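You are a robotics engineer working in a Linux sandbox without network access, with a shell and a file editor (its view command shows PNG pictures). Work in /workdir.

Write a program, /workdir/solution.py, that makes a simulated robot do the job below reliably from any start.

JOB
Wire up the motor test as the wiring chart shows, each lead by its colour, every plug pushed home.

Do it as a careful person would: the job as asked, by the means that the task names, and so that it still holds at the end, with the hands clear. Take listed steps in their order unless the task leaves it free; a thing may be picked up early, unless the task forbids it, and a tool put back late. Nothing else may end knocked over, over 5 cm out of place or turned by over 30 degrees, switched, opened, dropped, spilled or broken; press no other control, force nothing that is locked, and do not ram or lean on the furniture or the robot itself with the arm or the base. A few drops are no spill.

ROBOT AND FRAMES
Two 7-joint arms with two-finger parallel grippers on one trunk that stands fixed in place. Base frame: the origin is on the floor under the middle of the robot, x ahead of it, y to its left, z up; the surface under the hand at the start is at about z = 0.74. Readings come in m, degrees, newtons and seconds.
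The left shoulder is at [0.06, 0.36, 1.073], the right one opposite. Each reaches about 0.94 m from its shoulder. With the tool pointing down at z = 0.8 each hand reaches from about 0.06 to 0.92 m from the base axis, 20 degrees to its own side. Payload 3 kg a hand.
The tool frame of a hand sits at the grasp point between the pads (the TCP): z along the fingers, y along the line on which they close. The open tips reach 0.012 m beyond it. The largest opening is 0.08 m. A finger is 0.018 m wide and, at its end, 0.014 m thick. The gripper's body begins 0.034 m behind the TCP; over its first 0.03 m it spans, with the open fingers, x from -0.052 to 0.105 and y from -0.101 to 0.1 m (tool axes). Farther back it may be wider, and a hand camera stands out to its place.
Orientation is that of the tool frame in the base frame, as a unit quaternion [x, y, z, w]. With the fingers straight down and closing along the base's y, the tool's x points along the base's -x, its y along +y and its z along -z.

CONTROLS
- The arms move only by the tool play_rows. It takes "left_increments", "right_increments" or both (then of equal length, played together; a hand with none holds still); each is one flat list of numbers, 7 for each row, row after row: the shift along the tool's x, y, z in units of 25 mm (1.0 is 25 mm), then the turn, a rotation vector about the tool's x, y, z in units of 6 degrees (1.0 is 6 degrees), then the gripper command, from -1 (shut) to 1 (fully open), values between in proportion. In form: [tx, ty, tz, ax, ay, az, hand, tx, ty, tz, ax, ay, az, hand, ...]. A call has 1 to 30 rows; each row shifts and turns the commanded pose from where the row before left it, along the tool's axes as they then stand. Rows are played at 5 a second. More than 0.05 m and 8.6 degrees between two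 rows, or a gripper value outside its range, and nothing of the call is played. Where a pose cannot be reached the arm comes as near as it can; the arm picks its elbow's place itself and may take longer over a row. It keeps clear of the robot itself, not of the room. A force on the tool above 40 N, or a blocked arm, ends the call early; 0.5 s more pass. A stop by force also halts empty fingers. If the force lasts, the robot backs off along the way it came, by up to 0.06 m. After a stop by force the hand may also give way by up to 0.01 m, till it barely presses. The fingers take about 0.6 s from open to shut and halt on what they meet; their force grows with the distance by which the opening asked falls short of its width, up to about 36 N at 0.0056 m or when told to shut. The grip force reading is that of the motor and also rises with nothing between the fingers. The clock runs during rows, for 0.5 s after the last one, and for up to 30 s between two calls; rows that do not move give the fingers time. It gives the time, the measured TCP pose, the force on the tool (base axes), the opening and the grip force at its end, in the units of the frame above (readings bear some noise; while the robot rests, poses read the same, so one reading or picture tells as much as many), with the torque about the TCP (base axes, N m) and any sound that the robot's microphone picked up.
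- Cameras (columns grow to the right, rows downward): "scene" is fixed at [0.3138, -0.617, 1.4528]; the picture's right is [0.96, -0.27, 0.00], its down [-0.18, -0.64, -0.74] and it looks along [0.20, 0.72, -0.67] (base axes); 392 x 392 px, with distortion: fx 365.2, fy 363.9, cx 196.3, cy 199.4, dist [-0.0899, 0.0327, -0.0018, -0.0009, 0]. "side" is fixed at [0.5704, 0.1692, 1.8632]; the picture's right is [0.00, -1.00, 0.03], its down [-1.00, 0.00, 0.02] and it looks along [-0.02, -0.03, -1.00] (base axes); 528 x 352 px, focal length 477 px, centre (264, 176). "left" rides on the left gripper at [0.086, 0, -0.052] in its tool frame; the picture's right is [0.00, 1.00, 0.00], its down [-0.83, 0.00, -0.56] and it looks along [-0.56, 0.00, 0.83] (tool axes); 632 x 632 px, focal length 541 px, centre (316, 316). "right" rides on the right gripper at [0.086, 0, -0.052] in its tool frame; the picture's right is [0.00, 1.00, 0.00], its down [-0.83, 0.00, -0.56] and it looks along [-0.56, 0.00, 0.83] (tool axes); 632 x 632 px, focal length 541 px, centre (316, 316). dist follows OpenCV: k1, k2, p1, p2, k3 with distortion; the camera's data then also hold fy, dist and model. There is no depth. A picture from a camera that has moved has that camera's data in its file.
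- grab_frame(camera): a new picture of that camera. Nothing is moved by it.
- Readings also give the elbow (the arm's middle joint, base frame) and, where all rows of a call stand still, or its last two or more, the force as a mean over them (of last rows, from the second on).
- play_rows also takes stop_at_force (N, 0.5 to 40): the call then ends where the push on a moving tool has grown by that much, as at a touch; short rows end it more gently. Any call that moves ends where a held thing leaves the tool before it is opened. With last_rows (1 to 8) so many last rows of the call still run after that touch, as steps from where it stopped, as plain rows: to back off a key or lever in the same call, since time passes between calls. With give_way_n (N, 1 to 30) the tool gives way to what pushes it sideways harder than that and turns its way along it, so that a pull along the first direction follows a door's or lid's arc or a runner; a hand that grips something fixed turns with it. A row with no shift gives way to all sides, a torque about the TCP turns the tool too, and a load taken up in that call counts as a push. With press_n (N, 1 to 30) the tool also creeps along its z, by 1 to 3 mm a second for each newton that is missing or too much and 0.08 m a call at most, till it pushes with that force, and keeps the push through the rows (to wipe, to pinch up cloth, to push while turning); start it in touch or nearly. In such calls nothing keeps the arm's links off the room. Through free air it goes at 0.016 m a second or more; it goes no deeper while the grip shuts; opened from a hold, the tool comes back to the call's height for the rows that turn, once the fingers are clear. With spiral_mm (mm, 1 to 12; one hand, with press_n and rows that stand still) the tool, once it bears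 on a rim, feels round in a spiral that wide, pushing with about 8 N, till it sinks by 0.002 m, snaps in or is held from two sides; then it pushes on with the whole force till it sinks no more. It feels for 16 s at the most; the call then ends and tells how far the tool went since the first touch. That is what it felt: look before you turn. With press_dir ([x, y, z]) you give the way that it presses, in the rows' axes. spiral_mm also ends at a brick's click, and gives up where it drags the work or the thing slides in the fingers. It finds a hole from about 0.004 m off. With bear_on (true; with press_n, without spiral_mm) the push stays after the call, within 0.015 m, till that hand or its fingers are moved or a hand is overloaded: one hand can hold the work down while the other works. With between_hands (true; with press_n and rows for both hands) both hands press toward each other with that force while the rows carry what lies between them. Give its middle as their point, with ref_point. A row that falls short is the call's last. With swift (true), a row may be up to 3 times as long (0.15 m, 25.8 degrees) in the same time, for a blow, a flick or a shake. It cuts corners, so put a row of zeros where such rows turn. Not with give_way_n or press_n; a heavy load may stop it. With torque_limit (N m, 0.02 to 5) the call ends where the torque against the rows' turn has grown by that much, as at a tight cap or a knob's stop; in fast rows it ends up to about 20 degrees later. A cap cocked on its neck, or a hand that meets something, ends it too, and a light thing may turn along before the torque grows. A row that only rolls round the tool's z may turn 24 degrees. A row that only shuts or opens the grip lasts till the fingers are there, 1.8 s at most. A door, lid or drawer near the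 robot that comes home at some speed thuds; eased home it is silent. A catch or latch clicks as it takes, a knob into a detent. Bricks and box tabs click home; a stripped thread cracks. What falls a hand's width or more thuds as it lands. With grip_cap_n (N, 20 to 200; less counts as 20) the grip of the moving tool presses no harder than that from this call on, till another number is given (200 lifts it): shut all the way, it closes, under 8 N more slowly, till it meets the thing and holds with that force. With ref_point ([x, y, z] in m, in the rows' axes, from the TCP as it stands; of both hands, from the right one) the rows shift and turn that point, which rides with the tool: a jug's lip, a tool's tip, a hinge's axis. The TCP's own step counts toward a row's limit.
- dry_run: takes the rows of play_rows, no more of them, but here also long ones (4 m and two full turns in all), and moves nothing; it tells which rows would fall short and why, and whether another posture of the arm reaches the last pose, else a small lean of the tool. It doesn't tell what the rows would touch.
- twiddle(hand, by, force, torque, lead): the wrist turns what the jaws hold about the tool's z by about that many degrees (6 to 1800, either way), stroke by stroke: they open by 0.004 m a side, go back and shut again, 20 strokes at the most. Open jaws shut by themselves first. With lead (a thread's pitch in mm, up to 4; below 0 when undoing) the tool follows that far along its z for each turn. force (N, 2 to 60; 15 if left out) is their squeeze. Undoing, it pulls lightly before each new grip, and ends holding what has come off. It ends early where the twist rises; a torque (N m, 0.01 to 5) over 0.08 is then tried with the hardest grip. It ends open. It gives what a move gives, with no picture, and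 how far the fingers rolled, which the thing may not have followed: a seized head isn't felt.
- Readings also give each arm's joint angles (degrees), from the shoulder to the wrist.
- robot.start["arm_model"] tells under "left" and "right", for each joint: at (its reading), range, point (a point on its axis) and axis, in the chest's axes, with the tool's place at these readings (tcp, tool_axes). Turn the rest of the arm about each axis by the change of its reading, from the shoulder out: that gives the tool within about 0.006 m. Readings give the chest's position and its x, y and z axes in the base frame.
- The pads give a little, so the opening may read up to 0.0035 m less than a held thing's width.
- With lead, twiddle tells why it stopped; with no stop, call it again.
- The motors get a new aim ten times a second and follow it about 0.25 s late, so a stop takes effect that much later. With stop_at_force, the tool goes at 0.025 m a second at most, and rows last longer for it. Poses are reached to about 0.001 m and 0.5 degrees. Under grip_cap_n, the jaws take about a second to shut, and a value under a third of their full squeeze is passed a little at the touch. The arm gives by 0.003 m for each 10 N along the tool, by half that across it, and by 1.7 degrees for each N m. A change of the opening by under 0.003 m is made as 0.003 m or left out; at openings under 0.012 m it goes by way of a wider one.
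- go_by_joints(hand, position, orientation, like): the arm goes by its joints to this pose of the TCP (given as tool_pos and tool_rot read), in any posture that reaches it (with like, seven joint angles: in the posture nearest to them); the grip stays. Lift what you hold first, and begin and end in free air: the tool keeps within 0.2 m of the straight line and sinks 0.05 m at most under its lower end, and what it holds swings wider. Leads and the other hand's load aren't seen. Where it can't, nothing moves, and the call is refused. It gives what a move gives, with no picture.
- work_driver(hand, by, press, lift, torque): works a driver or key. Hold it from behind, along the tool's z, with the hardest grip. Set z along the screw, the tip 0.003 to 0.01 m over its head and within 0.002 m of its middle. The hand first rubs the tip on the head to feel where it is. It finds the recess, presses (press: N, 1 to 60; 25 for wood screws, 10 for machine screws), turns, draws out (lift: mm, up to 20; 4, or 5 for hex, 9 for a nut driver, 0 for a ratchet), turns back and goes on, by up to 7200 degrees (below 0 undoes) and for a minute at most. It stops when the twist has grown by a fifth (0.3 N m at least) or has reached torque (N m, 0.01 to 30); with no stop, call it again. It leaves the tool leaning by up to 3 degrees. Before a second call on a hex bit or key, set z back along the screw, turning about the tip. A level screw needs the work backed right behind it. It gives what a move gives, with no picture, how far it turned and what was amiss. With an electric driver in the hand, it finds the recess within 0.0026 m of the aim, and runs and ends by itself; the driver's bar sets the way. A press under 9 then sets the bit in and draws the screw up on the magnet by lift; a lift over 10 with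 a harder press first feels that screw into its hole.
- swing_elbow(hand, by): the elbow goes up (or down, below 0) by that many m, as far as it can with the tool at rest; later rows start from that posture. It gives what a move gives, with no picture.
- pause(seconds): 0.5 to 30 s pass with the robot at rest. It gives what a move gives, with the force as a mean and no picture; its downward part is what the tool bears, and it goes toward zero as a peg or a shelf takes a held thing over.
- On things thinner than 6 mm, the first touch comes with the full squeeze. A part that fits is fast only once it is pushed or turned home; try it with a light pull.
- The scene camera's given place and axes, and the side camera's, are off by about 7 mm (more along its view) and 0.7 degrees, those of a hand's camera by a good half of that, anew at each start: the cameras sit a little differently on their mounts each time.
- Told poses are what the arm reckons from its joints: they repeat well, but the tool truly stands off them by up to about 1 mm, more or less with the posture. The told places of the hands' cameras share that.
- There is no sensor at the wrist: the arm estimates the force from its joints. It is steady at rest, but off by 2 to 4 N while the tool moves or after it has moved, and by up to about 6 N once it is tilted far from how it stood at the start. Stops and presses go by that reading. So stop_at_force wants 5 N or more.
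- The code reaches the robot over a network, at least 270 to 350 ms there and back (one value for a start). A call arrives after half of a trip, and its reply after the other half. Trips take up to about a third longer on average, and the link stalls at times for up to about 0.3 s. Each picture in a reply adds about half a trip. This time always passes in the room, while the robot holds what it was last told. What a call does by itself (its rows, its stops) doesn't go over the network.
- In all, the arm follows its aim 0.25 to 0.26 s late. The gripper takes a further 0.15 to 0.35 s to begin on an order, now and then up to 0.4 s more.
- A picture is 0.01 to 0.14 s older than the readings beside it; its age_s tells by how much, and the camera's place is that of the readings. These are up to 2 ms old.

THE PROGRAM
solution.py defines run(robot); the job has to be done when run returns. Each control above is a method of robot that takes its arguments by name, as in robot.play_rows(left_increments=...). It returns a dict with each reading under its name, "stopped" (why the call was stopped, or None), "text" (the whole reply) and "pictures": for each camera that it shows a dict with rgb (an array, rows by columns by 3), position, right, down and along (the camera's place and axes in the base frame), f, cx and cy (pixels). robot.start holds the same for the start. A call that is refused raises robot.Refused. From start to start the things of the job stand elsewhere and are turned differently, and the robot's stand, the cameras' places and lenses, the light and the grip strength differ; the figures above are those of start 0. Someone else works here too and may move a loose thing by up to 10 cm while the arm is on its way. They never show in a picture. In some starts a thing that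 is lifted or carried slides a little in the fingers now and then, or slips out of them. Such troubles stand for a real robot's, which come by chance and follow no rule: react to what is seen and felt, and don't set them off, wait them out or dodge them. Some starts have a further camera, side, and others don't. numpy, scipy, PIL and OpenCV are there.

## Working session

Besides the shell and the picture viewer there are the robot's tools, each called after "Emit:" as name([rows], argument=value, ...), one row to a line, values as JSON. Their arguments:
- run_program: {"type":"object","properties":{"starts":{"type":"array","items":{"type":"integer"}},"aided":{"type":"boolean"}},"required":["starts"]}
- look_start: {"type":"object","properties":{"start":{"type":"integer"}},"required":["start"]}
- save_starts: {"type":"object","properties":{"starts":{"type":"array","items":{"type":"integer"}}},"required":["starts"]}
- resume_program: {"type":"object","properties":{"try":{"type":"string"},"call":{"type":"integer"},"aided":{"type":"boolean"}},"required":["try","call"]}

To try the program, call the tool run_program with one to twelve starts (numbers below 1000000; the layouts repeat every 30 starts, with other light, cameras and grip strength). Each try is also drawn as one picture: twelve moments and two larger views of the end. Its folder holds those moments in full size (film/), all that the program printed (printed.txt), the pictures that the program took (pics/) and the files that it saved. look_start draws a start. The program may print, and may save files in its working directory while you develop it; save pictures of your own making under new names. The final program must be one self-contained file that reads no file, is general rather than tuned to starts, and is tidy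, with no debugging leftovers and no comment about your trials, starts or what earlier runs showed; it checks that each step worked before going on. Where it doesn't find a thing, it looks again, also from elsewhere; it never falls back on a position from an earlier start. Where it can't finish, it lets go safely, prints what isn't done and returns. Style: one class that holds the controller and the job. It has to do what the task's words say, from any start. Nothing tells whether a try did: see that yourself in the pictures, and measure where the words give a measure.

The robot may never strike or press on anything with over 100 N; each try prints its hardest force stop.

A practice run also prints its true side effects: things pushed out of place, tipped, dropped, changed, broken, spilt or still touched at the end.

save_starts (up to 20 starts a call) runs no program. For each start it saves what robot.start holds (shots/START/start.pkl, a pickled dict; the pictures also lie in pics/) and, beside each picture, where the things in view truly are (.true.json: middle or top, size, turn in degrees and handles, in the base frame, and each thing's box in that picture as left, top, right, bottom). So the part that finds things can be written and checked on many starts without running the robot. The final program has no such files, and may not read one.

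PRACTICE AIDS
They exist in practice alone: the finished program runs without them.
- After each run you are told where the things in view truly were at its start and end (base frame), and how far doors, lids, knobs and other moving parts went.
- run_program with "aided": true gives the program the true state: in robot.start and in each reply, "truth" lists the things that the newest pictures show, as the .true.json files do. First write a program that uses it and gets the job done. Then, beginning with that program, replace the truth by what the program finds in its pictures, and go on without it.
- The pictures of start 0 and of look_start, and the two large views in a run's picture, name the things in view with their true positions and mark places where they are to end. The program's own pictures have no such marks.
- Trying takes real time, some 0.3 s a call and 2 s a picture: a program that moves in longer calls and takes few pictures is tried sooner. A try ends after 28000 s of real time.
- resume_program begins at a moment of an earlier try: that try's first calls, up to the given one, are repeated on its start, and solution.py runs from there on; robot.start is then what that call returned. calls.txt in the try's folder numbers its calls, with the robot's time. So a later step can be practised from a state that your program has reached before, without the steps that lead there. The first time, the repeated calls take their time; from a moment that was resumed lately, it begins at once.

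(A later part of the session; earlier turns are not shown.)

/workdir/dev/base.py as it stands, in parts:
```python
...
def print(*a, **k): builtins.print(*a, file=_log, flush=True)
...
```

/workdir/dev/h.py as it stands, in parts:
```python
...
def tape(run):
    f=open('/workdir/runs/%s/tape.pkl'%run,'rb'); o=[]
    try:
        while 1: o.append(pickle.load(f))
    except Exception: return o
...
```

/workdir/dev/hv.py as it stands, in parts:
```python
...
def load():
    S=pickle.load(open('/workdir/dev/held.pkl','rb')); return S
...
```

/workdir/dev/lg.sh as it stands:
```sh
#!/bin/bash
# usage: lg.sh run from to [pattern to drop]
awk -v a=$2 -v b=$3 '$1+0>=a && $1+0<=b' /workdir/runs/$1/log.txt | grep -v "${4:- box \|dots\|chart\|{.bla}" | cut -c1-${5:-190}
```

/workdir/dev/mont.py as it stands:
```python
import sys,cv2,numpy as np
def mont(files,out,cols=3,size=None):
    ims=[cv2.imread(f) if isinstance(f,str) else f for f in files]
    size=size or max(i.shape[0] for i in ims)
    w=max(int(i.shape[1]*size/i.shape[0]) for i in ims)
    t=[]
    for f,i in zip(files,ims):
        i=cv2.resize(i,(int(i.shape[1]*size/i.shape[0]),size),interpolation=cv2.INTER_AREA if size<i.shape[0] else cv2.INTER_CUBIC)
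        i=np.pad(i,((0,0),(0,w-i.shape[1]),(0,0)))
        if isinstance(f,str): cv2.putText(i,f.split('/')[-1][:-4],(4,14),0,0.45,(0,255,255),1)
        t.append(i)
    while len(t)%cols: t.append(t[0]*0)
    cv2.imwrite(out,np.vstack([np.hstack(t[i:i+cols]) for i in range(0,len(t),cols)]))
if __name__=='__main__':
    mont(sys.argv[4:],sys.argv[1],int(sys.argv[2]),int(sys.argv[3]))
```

```bash
cd /workdir; dev/lg.sh 022_start10 140 160 'zzz' 210; python3 - <<'E'
import pickle
f=open('runs/022_start10/tape.pkl','rb'); n=0
try:
    while True:
        name,kw,r=pickle.load(f)
        if isinstance(r,dict) and r.get('truth') and 100<n<160 and name=='grab_frame':
            print(n,[ (tuple(round(v,3) for v in t['centre'])) for t in r['truth'] if t['name']=='green plug'])
        n+=1
except EOFError: pass
E
```

```text
140  306 press 26 True [0.5727 0.1313 0.7592] F [-9.8 -7.9 27. ] w 0.0112
141  308 home stand C True [-0.2  0.1 13.9] tip_error 1.7
142  310    fingers right 0.024 0.0242 0.0
143  312    move right [0.5722 0.1311 0.99  ] [170.   0.   0.] err [ 0.1 -0.9 -0.4] F [ 0.   3.2 -0.3] w 0.0242 q [  39   33    6   84   -4   64 -124]
143  312 ===== black ['supply NEG', 'stand A']
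144  317    swing right [ 0.42 -0.48  1.1 ] [90.  0.  0.] [ -17  -31   -2  145   -1   66 -108] None
145  322    swing left [ 0.4705 -0.1826  0.97  ] [-10.   0.   0.] [53 29  0 93  0 58 44] None
146  323    move left [ 0.4705 -0.1826  0.8552] [-10.   0.   0.] err [0.2 0.1 1.1] F [-1.1  1.2  1. ] w 0.0201 q [52 38  1 96  0 45 43]
147  323 grasp black left [ 0.4711 -0.1842  0.7551] [-10.   0.   0.] cost 1.8 score 0.93 [ 0.4711 -0.1842  0.7459] 170 TRUE [([0.474, -0.143, 0.746], -190.0, 90), ([0.468, -0.183, 0.746], -190.0, 90)]
148  326    move left [ 0.4711 -0.1842  0.7901] [-10.   0.   0.] err [ 0.8 -0.3  0.1] F [-0.4  1.8  0.3] w 0.0201 q [54 46 -1 94  1 41 42]
149  328    move left [ 0.4711 -0.1842  0.7551] [-10.   0.   0.] err [-0.5  0.2  0.1] F [-1.7 -0.8  1.3] w 0.0201 q [54 49 -1 93  1 38 42]
150  330    fingers left 0 0.0102 45.0
151  333    move left [ 0.5105 -0.1912  0.97  ] [-10.   0.   0.] err [-0.3 -0.4 -0.1] F [-1.  -0.5 -1. ] w 0.0102 q [51 35 -1 84  1 62 41]
151  333 spot [0.46  0.3   0.746] cost 0.0 room 0.168 apart 0.068 anchor 0.240
152  339    move left [0.4106 0.3074 1.22  ] [20.  0.  0.] err [-0.2  1.1 -0.8] F [-1.7 -0.1  0.5] w 0.0102 q [ 41 -41 -23 131 -15  88  44]
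153  342    move left [0.55   0.1976 1.0295] [90.  0. 35.] err [-0.3 -0.1  1. ] F [-0.5  0.4  0.9] w 0.0102 q [ 41  -5 -31 133  42  52  73]
153  342    move right [ 0.55   -0.0263  1.0872] [ 90.   0. -75.] err [-2.1  0.4  1.1] F [-6.3  1.5  0.8] w 0.027 q [  15    3    5  128   91   66 -129]
154  342 held score 4.40 sides 0.27 face 1.00 front [10.2 -0.   8.5] slant 89.7 TRUE [[1.6, -0.3, 9.0, -89.0, 125]]
155  346    move right [0.5497 0.1694 1.0345] [ 90.   0. -76.] err [0.8 0.  0.4] F [-4.9 -0.6  0.6] w 0.027 q [  27   24   14  107  102   47 -132]
156  348    fingers right 0 0.0022 45.0
157  349    fingers left 0.03 0.0304 0.0
158  352    move left [0.5497 0.2016 1.0174] [ 90.   0. 124.] err [ 0.4 -0.6  0.8] F [-2.5 -1.6  0.6] w 0.0304 q [ 17  36 -25 127 108 136  28]
159  352 held score 0.00 sides 0.89 face 0.15 front [-0.4  0.4 20. ] slant -0.1 TRUE [[-0.3, -0.9, 10.7, -89.0, 125]]
160  355    fingers left 0 0.0112 45.9
111 [(0.578, -0.059, 0.783), (0.55, -0.187, 0.801)]
115 [(0.578, -0.059, 0.783), (0.55, -0.187, 0.801)]
122 [(0.578, -0.059, 0.783), (0.55, -0.187, 0.801)]
127 [(0.578, -0.059, 0.783), (0.55, -0.187, 0.801)]
134 [(0.578, -0.059, 0.783), (0.55, -0.187, 0.801)]
136 [(0.578, -0.059, 0.783), (0.55, -0.187, 0.801)]
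147 [(0.578, -0.059, 0.783), (0.55, -0.187, 0.801)]
154 [(0.578, -0.059, 0.783), (0.537, -0.164, 0.801)]
159 [(0.578, -0.059, 0.783), (0.537, -0.164, 0.801)]
```

```bash
cd /workdir/dev; cat pk.py; grep -n "grab_frame" ../runs/022_start10/calls.txt | head -8; python3 pk.py ../v/a.png 3 520 022_start10:3,6,9,115,122,147
```

```text
from h import *
# usage: pk.py out cols size run:n,n run:n
out,cols,size=sys.argv[1],int(sys.argv[2]),int(sys.argv[3]); ims=[]
for a in sys.argv[4:]:
    run,ns=a.split(':'); 
    for s in shots(run,[int(x) for x in ns.split(',')]):
        im=cv2.resize(s.rgb.astype('u1')[...,::-1].copy(),(size,size),interpolation=cv2.INTER_AREA)
        cv2.putText(im,'%s %d %s'%(run,s.n,s.hand[0]),(5,16),0,0.5,(0,255,255),1); ims.append(im)
while len(ims)%cols: ims.append(ims[0]*0)
cv2.imwrite(out,np.vstack([np.hstack(ims[i:i+cols]) for i in range(0,len(ims),cols)]))
2:2 2.3 s grab_frame
3:3 2.9 s grab_frame
5:5 5.6 s grab_frame
6:6 6.2 s grab_frame
8:8 9.8 s grab_frame
9:9 10.3 s grab_frame
12:12 27.2 s grab_frame
14:14 31.8 s grab_frame
```

View /workdir/v/a.png

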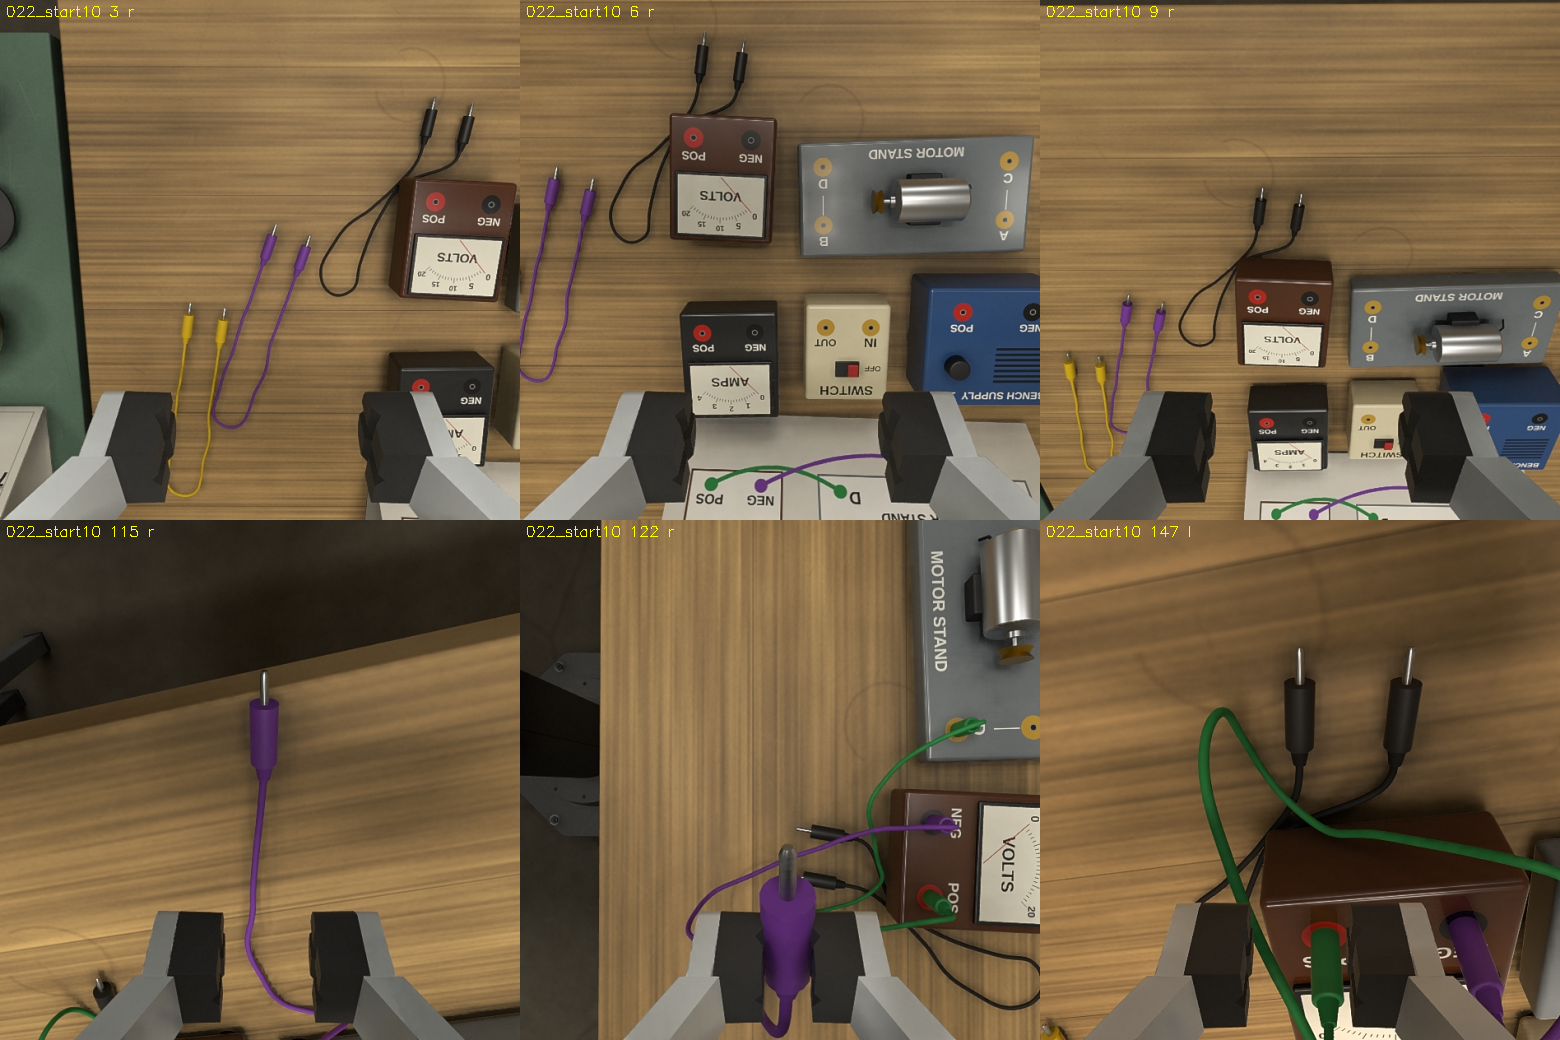

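```bash
cd /workdir; grep "box \|=====\|spot\|grasp\|SETBACK" runs/022_start4/log.txt | cut -c1-170 | awk 'NR<=5 || NR>36' | head -30; echo; grep "box \|=====\|spot\|grasp\|SETBACK" runs/022_start8/log.txt | cut -c1-230 | awk 'NR<=5 || NR>16' | head -30
```

```text
  9   10 box supply [(([0.725, 0.219]), -6, 0.83), (([0.686, 0.243]), -24, -0.03), (([0.672, 0.214]), 6, -0.13)]
  9   10 box switch [(([0.736, 0.066]), 1, 1.32), (([0.743, 0.099]), -36, 0.53), (([ 0.687, -0.101]), 9, 0.46)]
  9   10 box ammeter [(([ 0.739, -0.062]), -7, 1.32), (([ 0.563, -0.053]), 8, 0.83), (([0.783, 0.1  ]), -3, 0.62)]
  9   10 box voltmeter [(([ 0.563, -0.053]), 8, 1.22), (([ 0.563, -0.022]), -18, 0.64), (([ 0.569, -0.084]), 33, 0.63)]
  9   10 box stand [(([0.614, 0.154]), 1, 0.95), (([0.701, 0.219]), -12, 0.35), (([0.814, 0.211]), -6, 0.28)]
425  908 ===== yellow ['switch OUT']
430  916 grasp yellow right [ 0.5497 -0.2603  0.7551] [67.  0.  0.] cost 9.2 score 0.95 [ 0.5497 -0.2603  0.7459] -113 TRUE [([0.548, -0.264, 0.746], 67.0, 90), ([0.734, 
435  929 spot [ 0.56  -0.26   0.746] cost 0.0 room 0.154 apart 1.000 anchor 0.242
442  942 ===== yellow ['switch OUT']
446  948 grasp yellow right [ 0.5588 -0.2614  0.7552] [43.  0.  0.] cost 9.2 score 0.96 [ 0.5588 -0.2614  0.746 ] -137 TRUE [([0.556, -0.264, 0.746], 43.0, 90), ([0.734, 
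451  960 spot [ 0.56  -0.26   0.746] cost 0.0 room 0.154 apart 1.000 anchor 0.242
458  974 ===== yellow ['switch OUT']
463  982 grasp yellow right [ 0.5485 -0.2599  0.7552] [76.  0.  0.] cost 9.5 score 0.89 [ 0.5485 -0.2599  0.746 ] -104 TRUE [([0.548, -0.264, 0.746], 76.0, 90), ([0.734, 
468  995 spot [ 0.56  -0.26   0.746] cost 0.0 room 0.154 apart 1.000 anchor 0.242
475 1008 ===== yellow ['switch OUT']
480 1015 grasp yellow right [ 0.5521 -0.2598  0.7551] [64.  0.  0.] cost 9.3 score 0.93 [ 0.5521 -0.2598  0.7459] -116 TRUE [([0.55, -0.263, 0.746], 64.0, 90), ([0.734, -
485 1027 spot [ 0.56  -0.26   0.746] cost 0.0 room 0.154 apart 1.000 anchor 0.242
492 1040 ===== yellow ['switch OUT']
497 1048 grasp yellow right [ 0.5517 -0.2592  0.7552] [65.  0.  0.] cost 9.7 score 0.86 [ 0.5517 -0.2592  0.746 ] -115 TRUE [([0.55, -0.263, 0.746], 65.0, 90), ([0.734, -
502 1061 spot [ 0.56  -0.26   0.746] cost 0.0 room 0.154 apart 1.000 anchor 0.242
509 1075 ===== yellow ['switch OUT']
514 1082 grasp yellow right [ 0.5527 -0.2584  0.7551] [66.  0.  0.] cost 9.3 score 0.93 [ 0.5527 -0.2584  0.7459] -114 TRUE [([0.551, -0.262, 0.746], 66.0, 90), ([0.734, 
519 1095 spot [ 0.56  -0.26   0.746] cost 0.0 room 0.154 apart 1.000 anchor 0.242
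526 1108 ===== yellow ['switch OUT']
531 1116 grasp yellow right [ 0.5514 -0.259   0.7552] [67.  0.  0.] cost 9.1 score 0.98 [ 0.5514 -0.259   0.746 ] -113 TRUE [([0.55, -0.263, 0.746], 67.0, 90), ([0.734, -
536 1128 spot [ 0.56  -0.26   0.746] cost 0.0 room 0.154 apart 1.000 anchor 0.242
543 1142 ===== yellow ['switch OUT']
548 1149 grasp yellow right [ 0.5513 -0.2602  0.7552] [65.  0.  0.] cost 9.7 score 0.86 [ 0.5513 -0.2602  0.746 ] -115 TRUE [([0.55, -0.264, 0.746], 65.0, 90), ([0.734, -
553 1162 spot [ 0.56  -0.26   0.746] cost 0.0 room 0.154 apart 1.000 anchor 0.242
560 1175 ===== yellow ['switch OUT']

  9    9 box supply [(([0.637, 0.165]), -4, 0.84), (([0.598, 0.188]), -24, -0.1), (([0.626, 0.118]), 36, -0.17)]
  9    9 box switch [(([0.643, 0.017]), -5, 1.3), (([ 0.653, -0.015]), 36, 0.58), (([ 0.586, -0.122]), -18, 0.45)]
  9    9 box ammeter [(([ 0.634, -0.108]), -11, 1.32), (([ 0.464, -0.11 ]), 6, 0.94), (([ 0.648, -0.075]), -36, 0.42)]
  9    9 box voltmeter [(([ 0.464, -0.11 ]), 6, 1.21), (([ 0.469, -0.141]), 27, 0.65), (([ 0.463, -0.078]), -24, 0.54)]
  9    9 box stand [(([0.507, 0.093]), -2, 0.93), (([0.648, 0.162]), -9, 0.3), (([0.72 , 0.158]), 3, 0.28)]
153  331 grasp black right [ 0.5015 -0.255   0.755 ] [-35.   0.   0.] cost 3.9 score 0.69 [ 0.5015 -0.255   0.7458] 157 TRUE [([0.522, -0.243, 0.746], -42.0, 90), ([0.498, -0.254, 0.746], -24.0, 90)]
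162  353 SETBACK the fingers did not close on the black plug alone
163  355 ===== black ['supply NEG', 'stand A']
165  360 grasp black right [ 0.4867 -0.2341  0.7551] [-33.   6.   0.] cost 5.7 score 0.40 [ 0.4872 -0.2333  0.7459] 147 TRUE [([0.484, -0.232, 0.746], -32.0, 90), ([0.494, -0.255, 0.746], -21.0, 90)]
171  372 SETBACK the fingers did not close on the black plug alone
183  390 ===== black ['supply NEG', 'stand A']
186  401 grasp black right [ 0.4878 -0.2348  0.7551] [-56.   0.   0.] cost 12.4 score 0.41 [ 0.4878 -0.2348  0.7459] 148 TRUE [([0.484, -0.233, 0.746], -31.0, 90), ([0.493, -0.254, 0.746], -20.0, 90)]
192  413 SETBACK the fingers did not close on the black plug alone
193  415 ===== blue ['ammeter NEG', 'stand B']
198  427 grasp blue left [0.4057 0.3763 0.7551] [2. 0. 0.] cost 0.9 score 0.95 [0.4057 0.3763 0.7459] -178 TRUE [([0.402, 0.376, 0.746], -179.0, 90), ([0.402, 0.336, 0.746], -179.0, 90)]
203  438 spot [0.34  0.14  0.746] cost 0.0 room 0.113 apart 0.090 anchor 0.240
232  494 ===== blue ['ammeter NEG']
239  511 grasp blue left [0.4062 0.257  0.7551] [-88.   0.   0.] cost 1.2 score 0.91 [0.4062 0.257  0.7459] 92 TRUE [([0.532, -0.003, 0.783], 78.0, 1), ([0.407, 0.261, 0.746], -268.0, 90)]
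268  572 ===== red ['supply POS', 'switch IN']
271  578 grasp red left [0.5607 0.3396 0.7551] [-2.  0.  0.] cost 2.7 score 0.85 [0.5607 0.3396 0.7459] 178 TRUE [([0.558, 0.38, 0.746], -182.0, 90), ([0.556, 0.34, 0.746], -182.0, 90)]
275  588 spot [0.7   0.36  0.746] cost 0.0 room 0.130 apart 0.098 anchor 0.239
304  647 ===== red ['switch IN']
310  659 grasp red left [0.7349 0.3828 0.755 ] [-112.    0.    0.] cost 2.0 score 0.86 [0.7349 0.3828 0.7458] 68 TRUE [([0.738, 0.386, 0.746], -112.0, 90), ([0.633, 0.13, 0.821], 7.0, 1)]
340  725 ===== yellow ['switch OUT', 'ammeter POS']
344  734 grasp yellow right [ 0.3963 -0.3548  0.7551] [-20.   0.   0.] cost 0.7 score 0.99 [ 0.3963 -0.3548  0.7459] 160 TRUE [([0.407, -0.317, 0.746], -200.0, 90), ([0.393, -0.354, 0.746], -200.0, 90)]
349  745 spot [ 0.5   -0.34   0.746] cost 0.0 room 0.178 apart 0.078 anchor 0.240
373  797 ===== yellow ['switch OUT']
379  809 grasp yellow right [ 0.5586 -0.335   0.7551] [85.  0.  0.] cost 1.7 score 0.86 [ 0.5586 -0.335   0.7459] -95 TRUE [([0.56, -0.339, 0.746], 85.0, 90), ([0.628, -0.136, 0.801], -3.0, 0)]
409  873 ===== black ['supply NEG', 'stand A']
412  882 grasp black right [ 0.5001 -0.2557  0.7551] [-18.   6.   0.] cost 21.4 score 0.54 [ 0.4966 -0.2535  0.7459] 162 TRUE [([0.49, -0.233, 0.746], -24.0, 90), ([0.493, -0.253, 0.746], -18.0, 90)]
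```

```bash
cd /workdir; cat dev/h.py; cat dev/t10.py; dev/lg.sh 022_start8 140 175 'zzz' 200
```

```text
import sys; sys.path.insert(0,'/workdir/dev')
import sol
from sol import *
from mont import mont
def quiet(): sol.note=lambda *a:None
def surveyed(run):
    f='/workdir/runs/%s/w.pkl'%run
    w=Wiring(Tape(None,'/workdir/runs/'+run,9999))
    if os.path.exists(f):
        d=pickle.load(open(f,'rb')); w.cameras,w.boxes,w.chart=d[:3]; w.overview=[w.develop(s) for s in shots(run)[:6]]
    else:
        w.survey(); pickle.dump((w.cameras,w.boxes,w.chart),open(f,'wb'))
    return w
def tape(run):
    f=open('/workdir/runs/%s/tape.pkl'%run,'rb'); o=[]
    try:
        while 1: o.append(pickle.load(f))
    except Exception: return o
def shots(run,only=None):
    o=[]
    for n,(name,kw,r) in enumerate(tape(run)):
        if isinstance(r,str): continue
        if name!='grab_frame': st=r; continue
        h=kw['camera']; p=r['pictures'][h]
        if only is not None and n not in only or h not in SIDE: continue
        o.append(Thing(n=n,hand=h,rgb=cv2.imdecode(p['rgb'],1).astype('f4'),focal=p['f'],centre=np.array([p['cx'],p['cy']])-0.5,place=np.array(p['position']),axes=np.array([p[k] for k in('right','down','along')]).T,tool=np.array(st[h+'_tool_pos']),tool_axes=Rotation.from_quat(st[h+'_tool_rot']).as_matrix(),width=st[h+'_opening'],truth=r.get('truth')))
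    return o
def topview(views,res=0.002,z=TABLE):
    G=lattice(np.arange(0.95,0.2,-res),np.arange(0.75,-0.65,-res),z); m=0;c=1e-6
    for v in views:
        wh=pixels(v,G); wt=sample(v.free,wh)[...,None]*np.exp(-((wh-v.centre)**2).sum(2,keepdims=True)/90**2).astype('f8')*1e20
        m=m+wt*sample(v.rgb,wh)*400/np.median(v.rgb.sum(2)); c=c+wt
    return np.clip(m/c,0,255).astype('u1')[...,::-1].copy(),G
from mock import *
import itertools
quiet()
S=pickle.load(open('boxes.pkl','rb'))
chart={'black':['supply NEG','stand A'],'red':['supply POS','switch IN'],'yellow':['switch OUT','ammeter POS'],'blue':['ammeter NEG','stand B'],'purple':['stand C','voltmeter NEG'],'green':['stand D','voltmeter POS']}
rng=np.random.default_rng(int(sys.argv[1]) if len(sys.argv)>1 else 0)
class W(Wiring):
    def look(s,h): return None
    def sight_held(s,h): return None
    def refit(s,v,p,l): return p
    def find_ring(s,v,g,r): return g,1
    def find_plugs(s,v,c): return [Thing(front=s.laid[c])]
    def check_seated(s): return True
    def set_fingers(s,h,o):
        s.opening[h]=o; w=(0.011 if h in s.held or s.picking else 0.0023) if o==0 else o; s.robot.op[h]=w; s.state=s.robot.reply(); return w
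    def hindrance(s,p,sl): return 0
    def approach(s,colour):
        for _ in range(99):
            if colour in s.laid: P=s.laid[colour]+np.append(rng.normal(0,0.03,2),0); a=bearing(P-s.anchor(colour))+rng.normal(0,50)
            else: P=np.array([rng.uniform(.4,.7),rng.choice([-1,1])*rng.uniform(.25,.5),LYING]); a=180+rng.normal(0,40)
            g=s.best_grasp([Thing(colour=colour,front=P,axis=heading(a),score=1)])
            if g: break
        s.picking=True
        if not s.visit(g.hand,goal(g.place+UP*.1,(g.attitude[0],0,0),g.opening)): raise Setback('hover')
        return g
    def turn_plug(s,h,w):
        s.picking=False; s.rep(h,'pick'); super().turn_plug(h,w); s.rep(h,'turn %s'%w[:2].round(2))
    def rep(s,h,t):
        m=s.robot
        if min(m.worst.values())<12 or m.dev>0.1: print('  ',t,h,{k:round(v) for k,v in m.worst.items()},m.at.get(min(SIDE,key=m.worst.get)),'dev %.2f'%m.dev if m.dev>0.06 else '')
        m.worst={h:999 for h in SIDE}; m.dev=0
    def aim(s,h,hole,r): return hole,None
    def cable_over(s,*a): return None
    def feel_for(s,h,hole,yaw): s.carry(h,[s.over(h,hole,-0.014,yaw)]); s.Y.append('%s%d'%(h[0],yaw*SIDE[h])); yield hole
    def insert(s,h,n): s.robot.dev=0; super().insert(h,n); s.rep(h,'insert '+n)
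    def survey(s): pass
    def photograph(s,t): pass
for k,bx in S.items():
    m=Mock(); w=W(m); w.boxes=bx; w.chart=chart; w.Y=[]; w.picking=False
    sol.note=lambda *a: print('  ',*a) if a[0] in('SETBACK','SWING REFUSED') else None
    w.work(); print(k,round(m.clock),list(zip([n.split()[0][0]+n.split()[1] for n in w.home],w.Y)))
140  305    move right [0.4768 0.1902 0.8703] [165.   0.   0.] err [ 0.  -0.1 -0. ] F [-2.5  0.2 -1.2] w 0.0111 q [  50   38    3   94   -3   48 -110]
141  305 held score 3.92 sides 0.79 face 1.00 front [-0.5  1.2 21.2] slant 0.9 TRUE []
141  305 ring [ 1. -2.  0.] 0.38
142  308    move right [0.4793 0.1891 0.8205] [165.   0.  -1.] err [-0.4 -0.3 -0.3] F [ 0.3  0.5 -0.6] w 0.0111 q [  50   43    2   92   -1   44 -112]
143  308 held score 3.22 sides 0.90 face 1.00 front [-1.   1.1 21.1] slant 1.2 TRUE []
143  308 ring [0.3 0.4 0. ] 0.32
144  312    move right [0.4802 0.1892 0.8094] [165.   0.  -1.] err [0.  0.3 0.1] F [-0.9 -0.9 -1.9] w 0.0111 q [  50   45    3   91   -1   44 -112]
145  313 peck (0, 0) start [-0.2  0.3  3.1] end [-0.3  0.2 -3.3] depth 3.3 F [-2.3 -3.   2.3]
146  314 peck (0, 0) start [-0.2  0.3  3.1] end [-0.4 -0.2 -7. ] depth 7.0 F [-3.4 -0.1  1.7]
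147  317 press 26 True [0.4797 0.1886 0.7593] F [ -9.7 -11.7  25.3] w 0.0111
148  319 home stand C True [-0.1 -0.3 13.8] tip_error 1.6
149  321    fingers right 0.024 0.0239 0.0
150  323    move right [0.4803 0.1893 0.99  ] [165.  -0.  -1.] err [ 0.7  0.  -0.5] F [-2.   0.2 -1.5] w 0.0239 q [  47   30    6   89   -2   62 -111]
150  323 ===== black ['supply NEG', 'stand A']
151  330    swing right [ 0.504  -0.2368  0.97  ] [-7.  0.  0.] [ 12  -6   3 142   0  44  23] None
152  331    move right [ 0.504  -0.2368  0.8551] [-7.  0.  0.] err [-1.3  0.3 -0.7] F [-1.5  0.7 -0.6] w 0.0199 q [ 12   9   4 145  -1  26  24]
153  331 grasp black right [ 0.5015 -0.255   0.755 ] [-35.   0.   0.] cost 3.9 score 0.69 [ 0.5015 -0.255   0.7458] 157 TRUE [([0.522, -0.243, 0.746], -42.0, 90), ([0.498, -0.254, 0.746], -24.0, 90)]
154  334    move right [ 0.5015 -0.255   0.79  ] [-35.   0.   0.] err [1.3 0.1 0.7] F [-1.3  0.  -1.8] w 0.025 q [ 15  19  -1 145   2  16  47]
155  336 STOP stopped in row 8 (right hand): the force on the tool changed by as much as was asked; the commanded pose now lies on the row's line, as far along as the tool got
155  336    move right [ 0.5015 -0.255   0.755 ] [-35.   0.   0.] err [0.8 0.4 8.8] F [-1.7  0.3  0.5] w 0.025 q [ 15  24  -1 144   2  12  47]
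156  338 STOP stopped in row 2 (right hand): the force on the tool changed by as much as was asked; the commanded pose now lies on the row's line, as far along as the tool got
156  338    move right [ 0.5015 -0.255   0.755 ] [-35.   0.   0.] err [0.6 1.3 8.9] F [-1.3 -1.5 -0.8] w 0.0252 q [ 15  24  -1 144   2  12  47]
157  339    move right [ 0.5336 -0.2688  0.7897] [-35.   0.   0.] err [-1.3 -0.8  0.3] F [-2.8  0.  -2.5] w 0.025 q [ 13  22  -2 140   2  18  44]
158  342 STOP stopped in row 8 (right hand): the force on the tool changed by as much as was asked; the commanded pose now lies on the row's line, as far along as the tool got
158  342    move right [ 0.5336 -0.2688  0.7547] [-35.   0.   0.] err [ 1.4 -0.3  7.6] F [-1.6  0.1 -1.4] w 0.025 q [ 13  27  -2 138   3  15  44]
159  343    move right [ 0.5336 -0.2688  0.7547] [-35.   0.   0.] err [-0.9 -0.3  0.2] F [-1.5  0.9 -1.8] w 0.025 q [ 13  28  -2 138   3  14  44]
160  345    move right [ 0.5015 -0.255   0.755 ] [-35.   0.   0.] err [0.5 0.5 0.6] F [-1.5 -0.9 -1.4] w 0.025 q [ 16  25  -2 143   3  11  47]
161  351    fingers right 0 0.0189 42.9
162  353    fingers right 0.024800000000000003 0.0248 0.1
162  353 SETBACK the fingers did not close on the black plug alone
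163  355    move right [ 0.5021 -0.2546  0.95  ] [-36.  -0.  -0.] err [-0.9 -0.8 -0.7] F [-1.8  0.7 -2.6] w 0.0248 q [ 17  -5  -4 145  -1  40  50]
163  355 ===== black ['supply NEG', 'stand A']
164  360    move right [ 0.504  -0.2368  0.8551] [-7.  0.  0.] err [0.5 0.1 0.6] F [-2.1 -0.4 -0.9] w 0.0197 q [ 19   9  -3 145   1  26  22]
165  360 grasp black right [ 0.4867 -0.2341  0.7551] [-33.   6.   0.] cost 5.7 score 0.40 [ 0.4872 -0.2333  0.7459] 147 TRUE [([0.484, -0.232, 0.746], -32.0, 90), ([0.494, -0.255, 0.746], -21.0, 90)]
166  363    move right [ 0.4867 -0.2341  0.7901] [-33.   6.   0.] err [-0.9 -0.  -0.5] F [-1.1 -1.  -1.3] w 0.0197 q [ 15  18   4 149  21   8  30]
167  365 STOP stopped in row 7 (right hand): the force on the tool changed by as much as was asked; the commanded pose now lies on the row's line, as far along as the tool got
167  365    move right [ 0.4867 -0.2341  0.7551] [-33.   6.   0.] err [ 0.  -0.1 10.6] F [-1.6  1.4 -0.3] w 0.0197 q [ 15  23   4 147  22   6  30]
168  367 STOP stopped in row 3 (right hand): the force on the tool changed by as much as was asked; the commanded pose now lies on the row's line, as far along as the tool got
168  367    move right [ 0.4867 -0.2341  0.7551] [-33.   6.   0.] err [ 0.   0.4 10.6] F [-1.9  0.3  0. ] w 0.0197 q [ 15  23   4 147  22   6  30]
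169  368    move right [ 0.5161 -0.253   0.79  ] [-33.   6.   0.] err [ 0.1  0.2 -0.3] F [-2.4 -0.2 -2.8] w 0.0197 q [ 14  21   1 144  19  12  29]
170  370 STOP stopped in row 7 (right hand): the force on the tool changed by as much as was asked; the commanded pose now lies on the row's line, as far along as the tool got
170  370    move right [ 0.5161 -0.253   0.755 ] [-33.   6.   0.] err [ 0.2  0.4 10.4] F [ 0.6  0.1 -1.1] w 0.0197 q [ 12  25   3 143  21   8  27]
171  372 STOP stopped in row 3 (right hand): the force on the tool changed by as much as was asked; the commanded pose now lies on the row's line, as far along as the tool got
171  372    move right [ 0.5161 -0.253   0.755 ] [-33.   6.   0.] err [-0.   0.7 10.4] F [-3.1 -0.3  0.6] w 0.0199 q [ 12  25   3 143  21   8  27]
171  372 SETBACK the fingers did not close on the black plug alone
172  374    move right [ 0.5161 -0.2523  0.95  ] [-33.   6.  -0.] err [ 1.1 -0.5 -0.3] F [-1.  -1.6 -1.6] w 0.0239 q [ 17  -4  -5 145   6  35  40]
173  377    swing left [0.42 0.48 1.1 ] [0. 0. 0.] [-19 -31   0 145   0  66 -18] None
174  380    move right [ 0.42 -0.48  1.1 ] [0. 0. 0.] err [-0.3  0.5  0.7] F [-0.8 -2.2 -1.6] w 0.0239 q [  5 -33 -21 144 -12  68  -8]
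175  382    move left [0.5746 0.47   1.1541] [ 0.  0. 22.] err [-0.6 -0.3 -0.3] F [ 0.7 -0.1 -1.8] w 0.0441 q [-16   8   6  93  -4 100 -10]
175  382    move right [ 0.5746 -0.36    1.1541] [ 0.  0. 22.] err [-0.1 -1.   0.2] F [-3.4 -1.  -3.5] w 0.0439 q [ 13   7 -14  96   1 100  -1]
```

```bash
cd /workdir/dev; python3 pk.py ../v/a.png 3 520 022_start8:6,153,165,186,412; grep -c . ../runs/022_start8/calls.txt
```

```text
437
```

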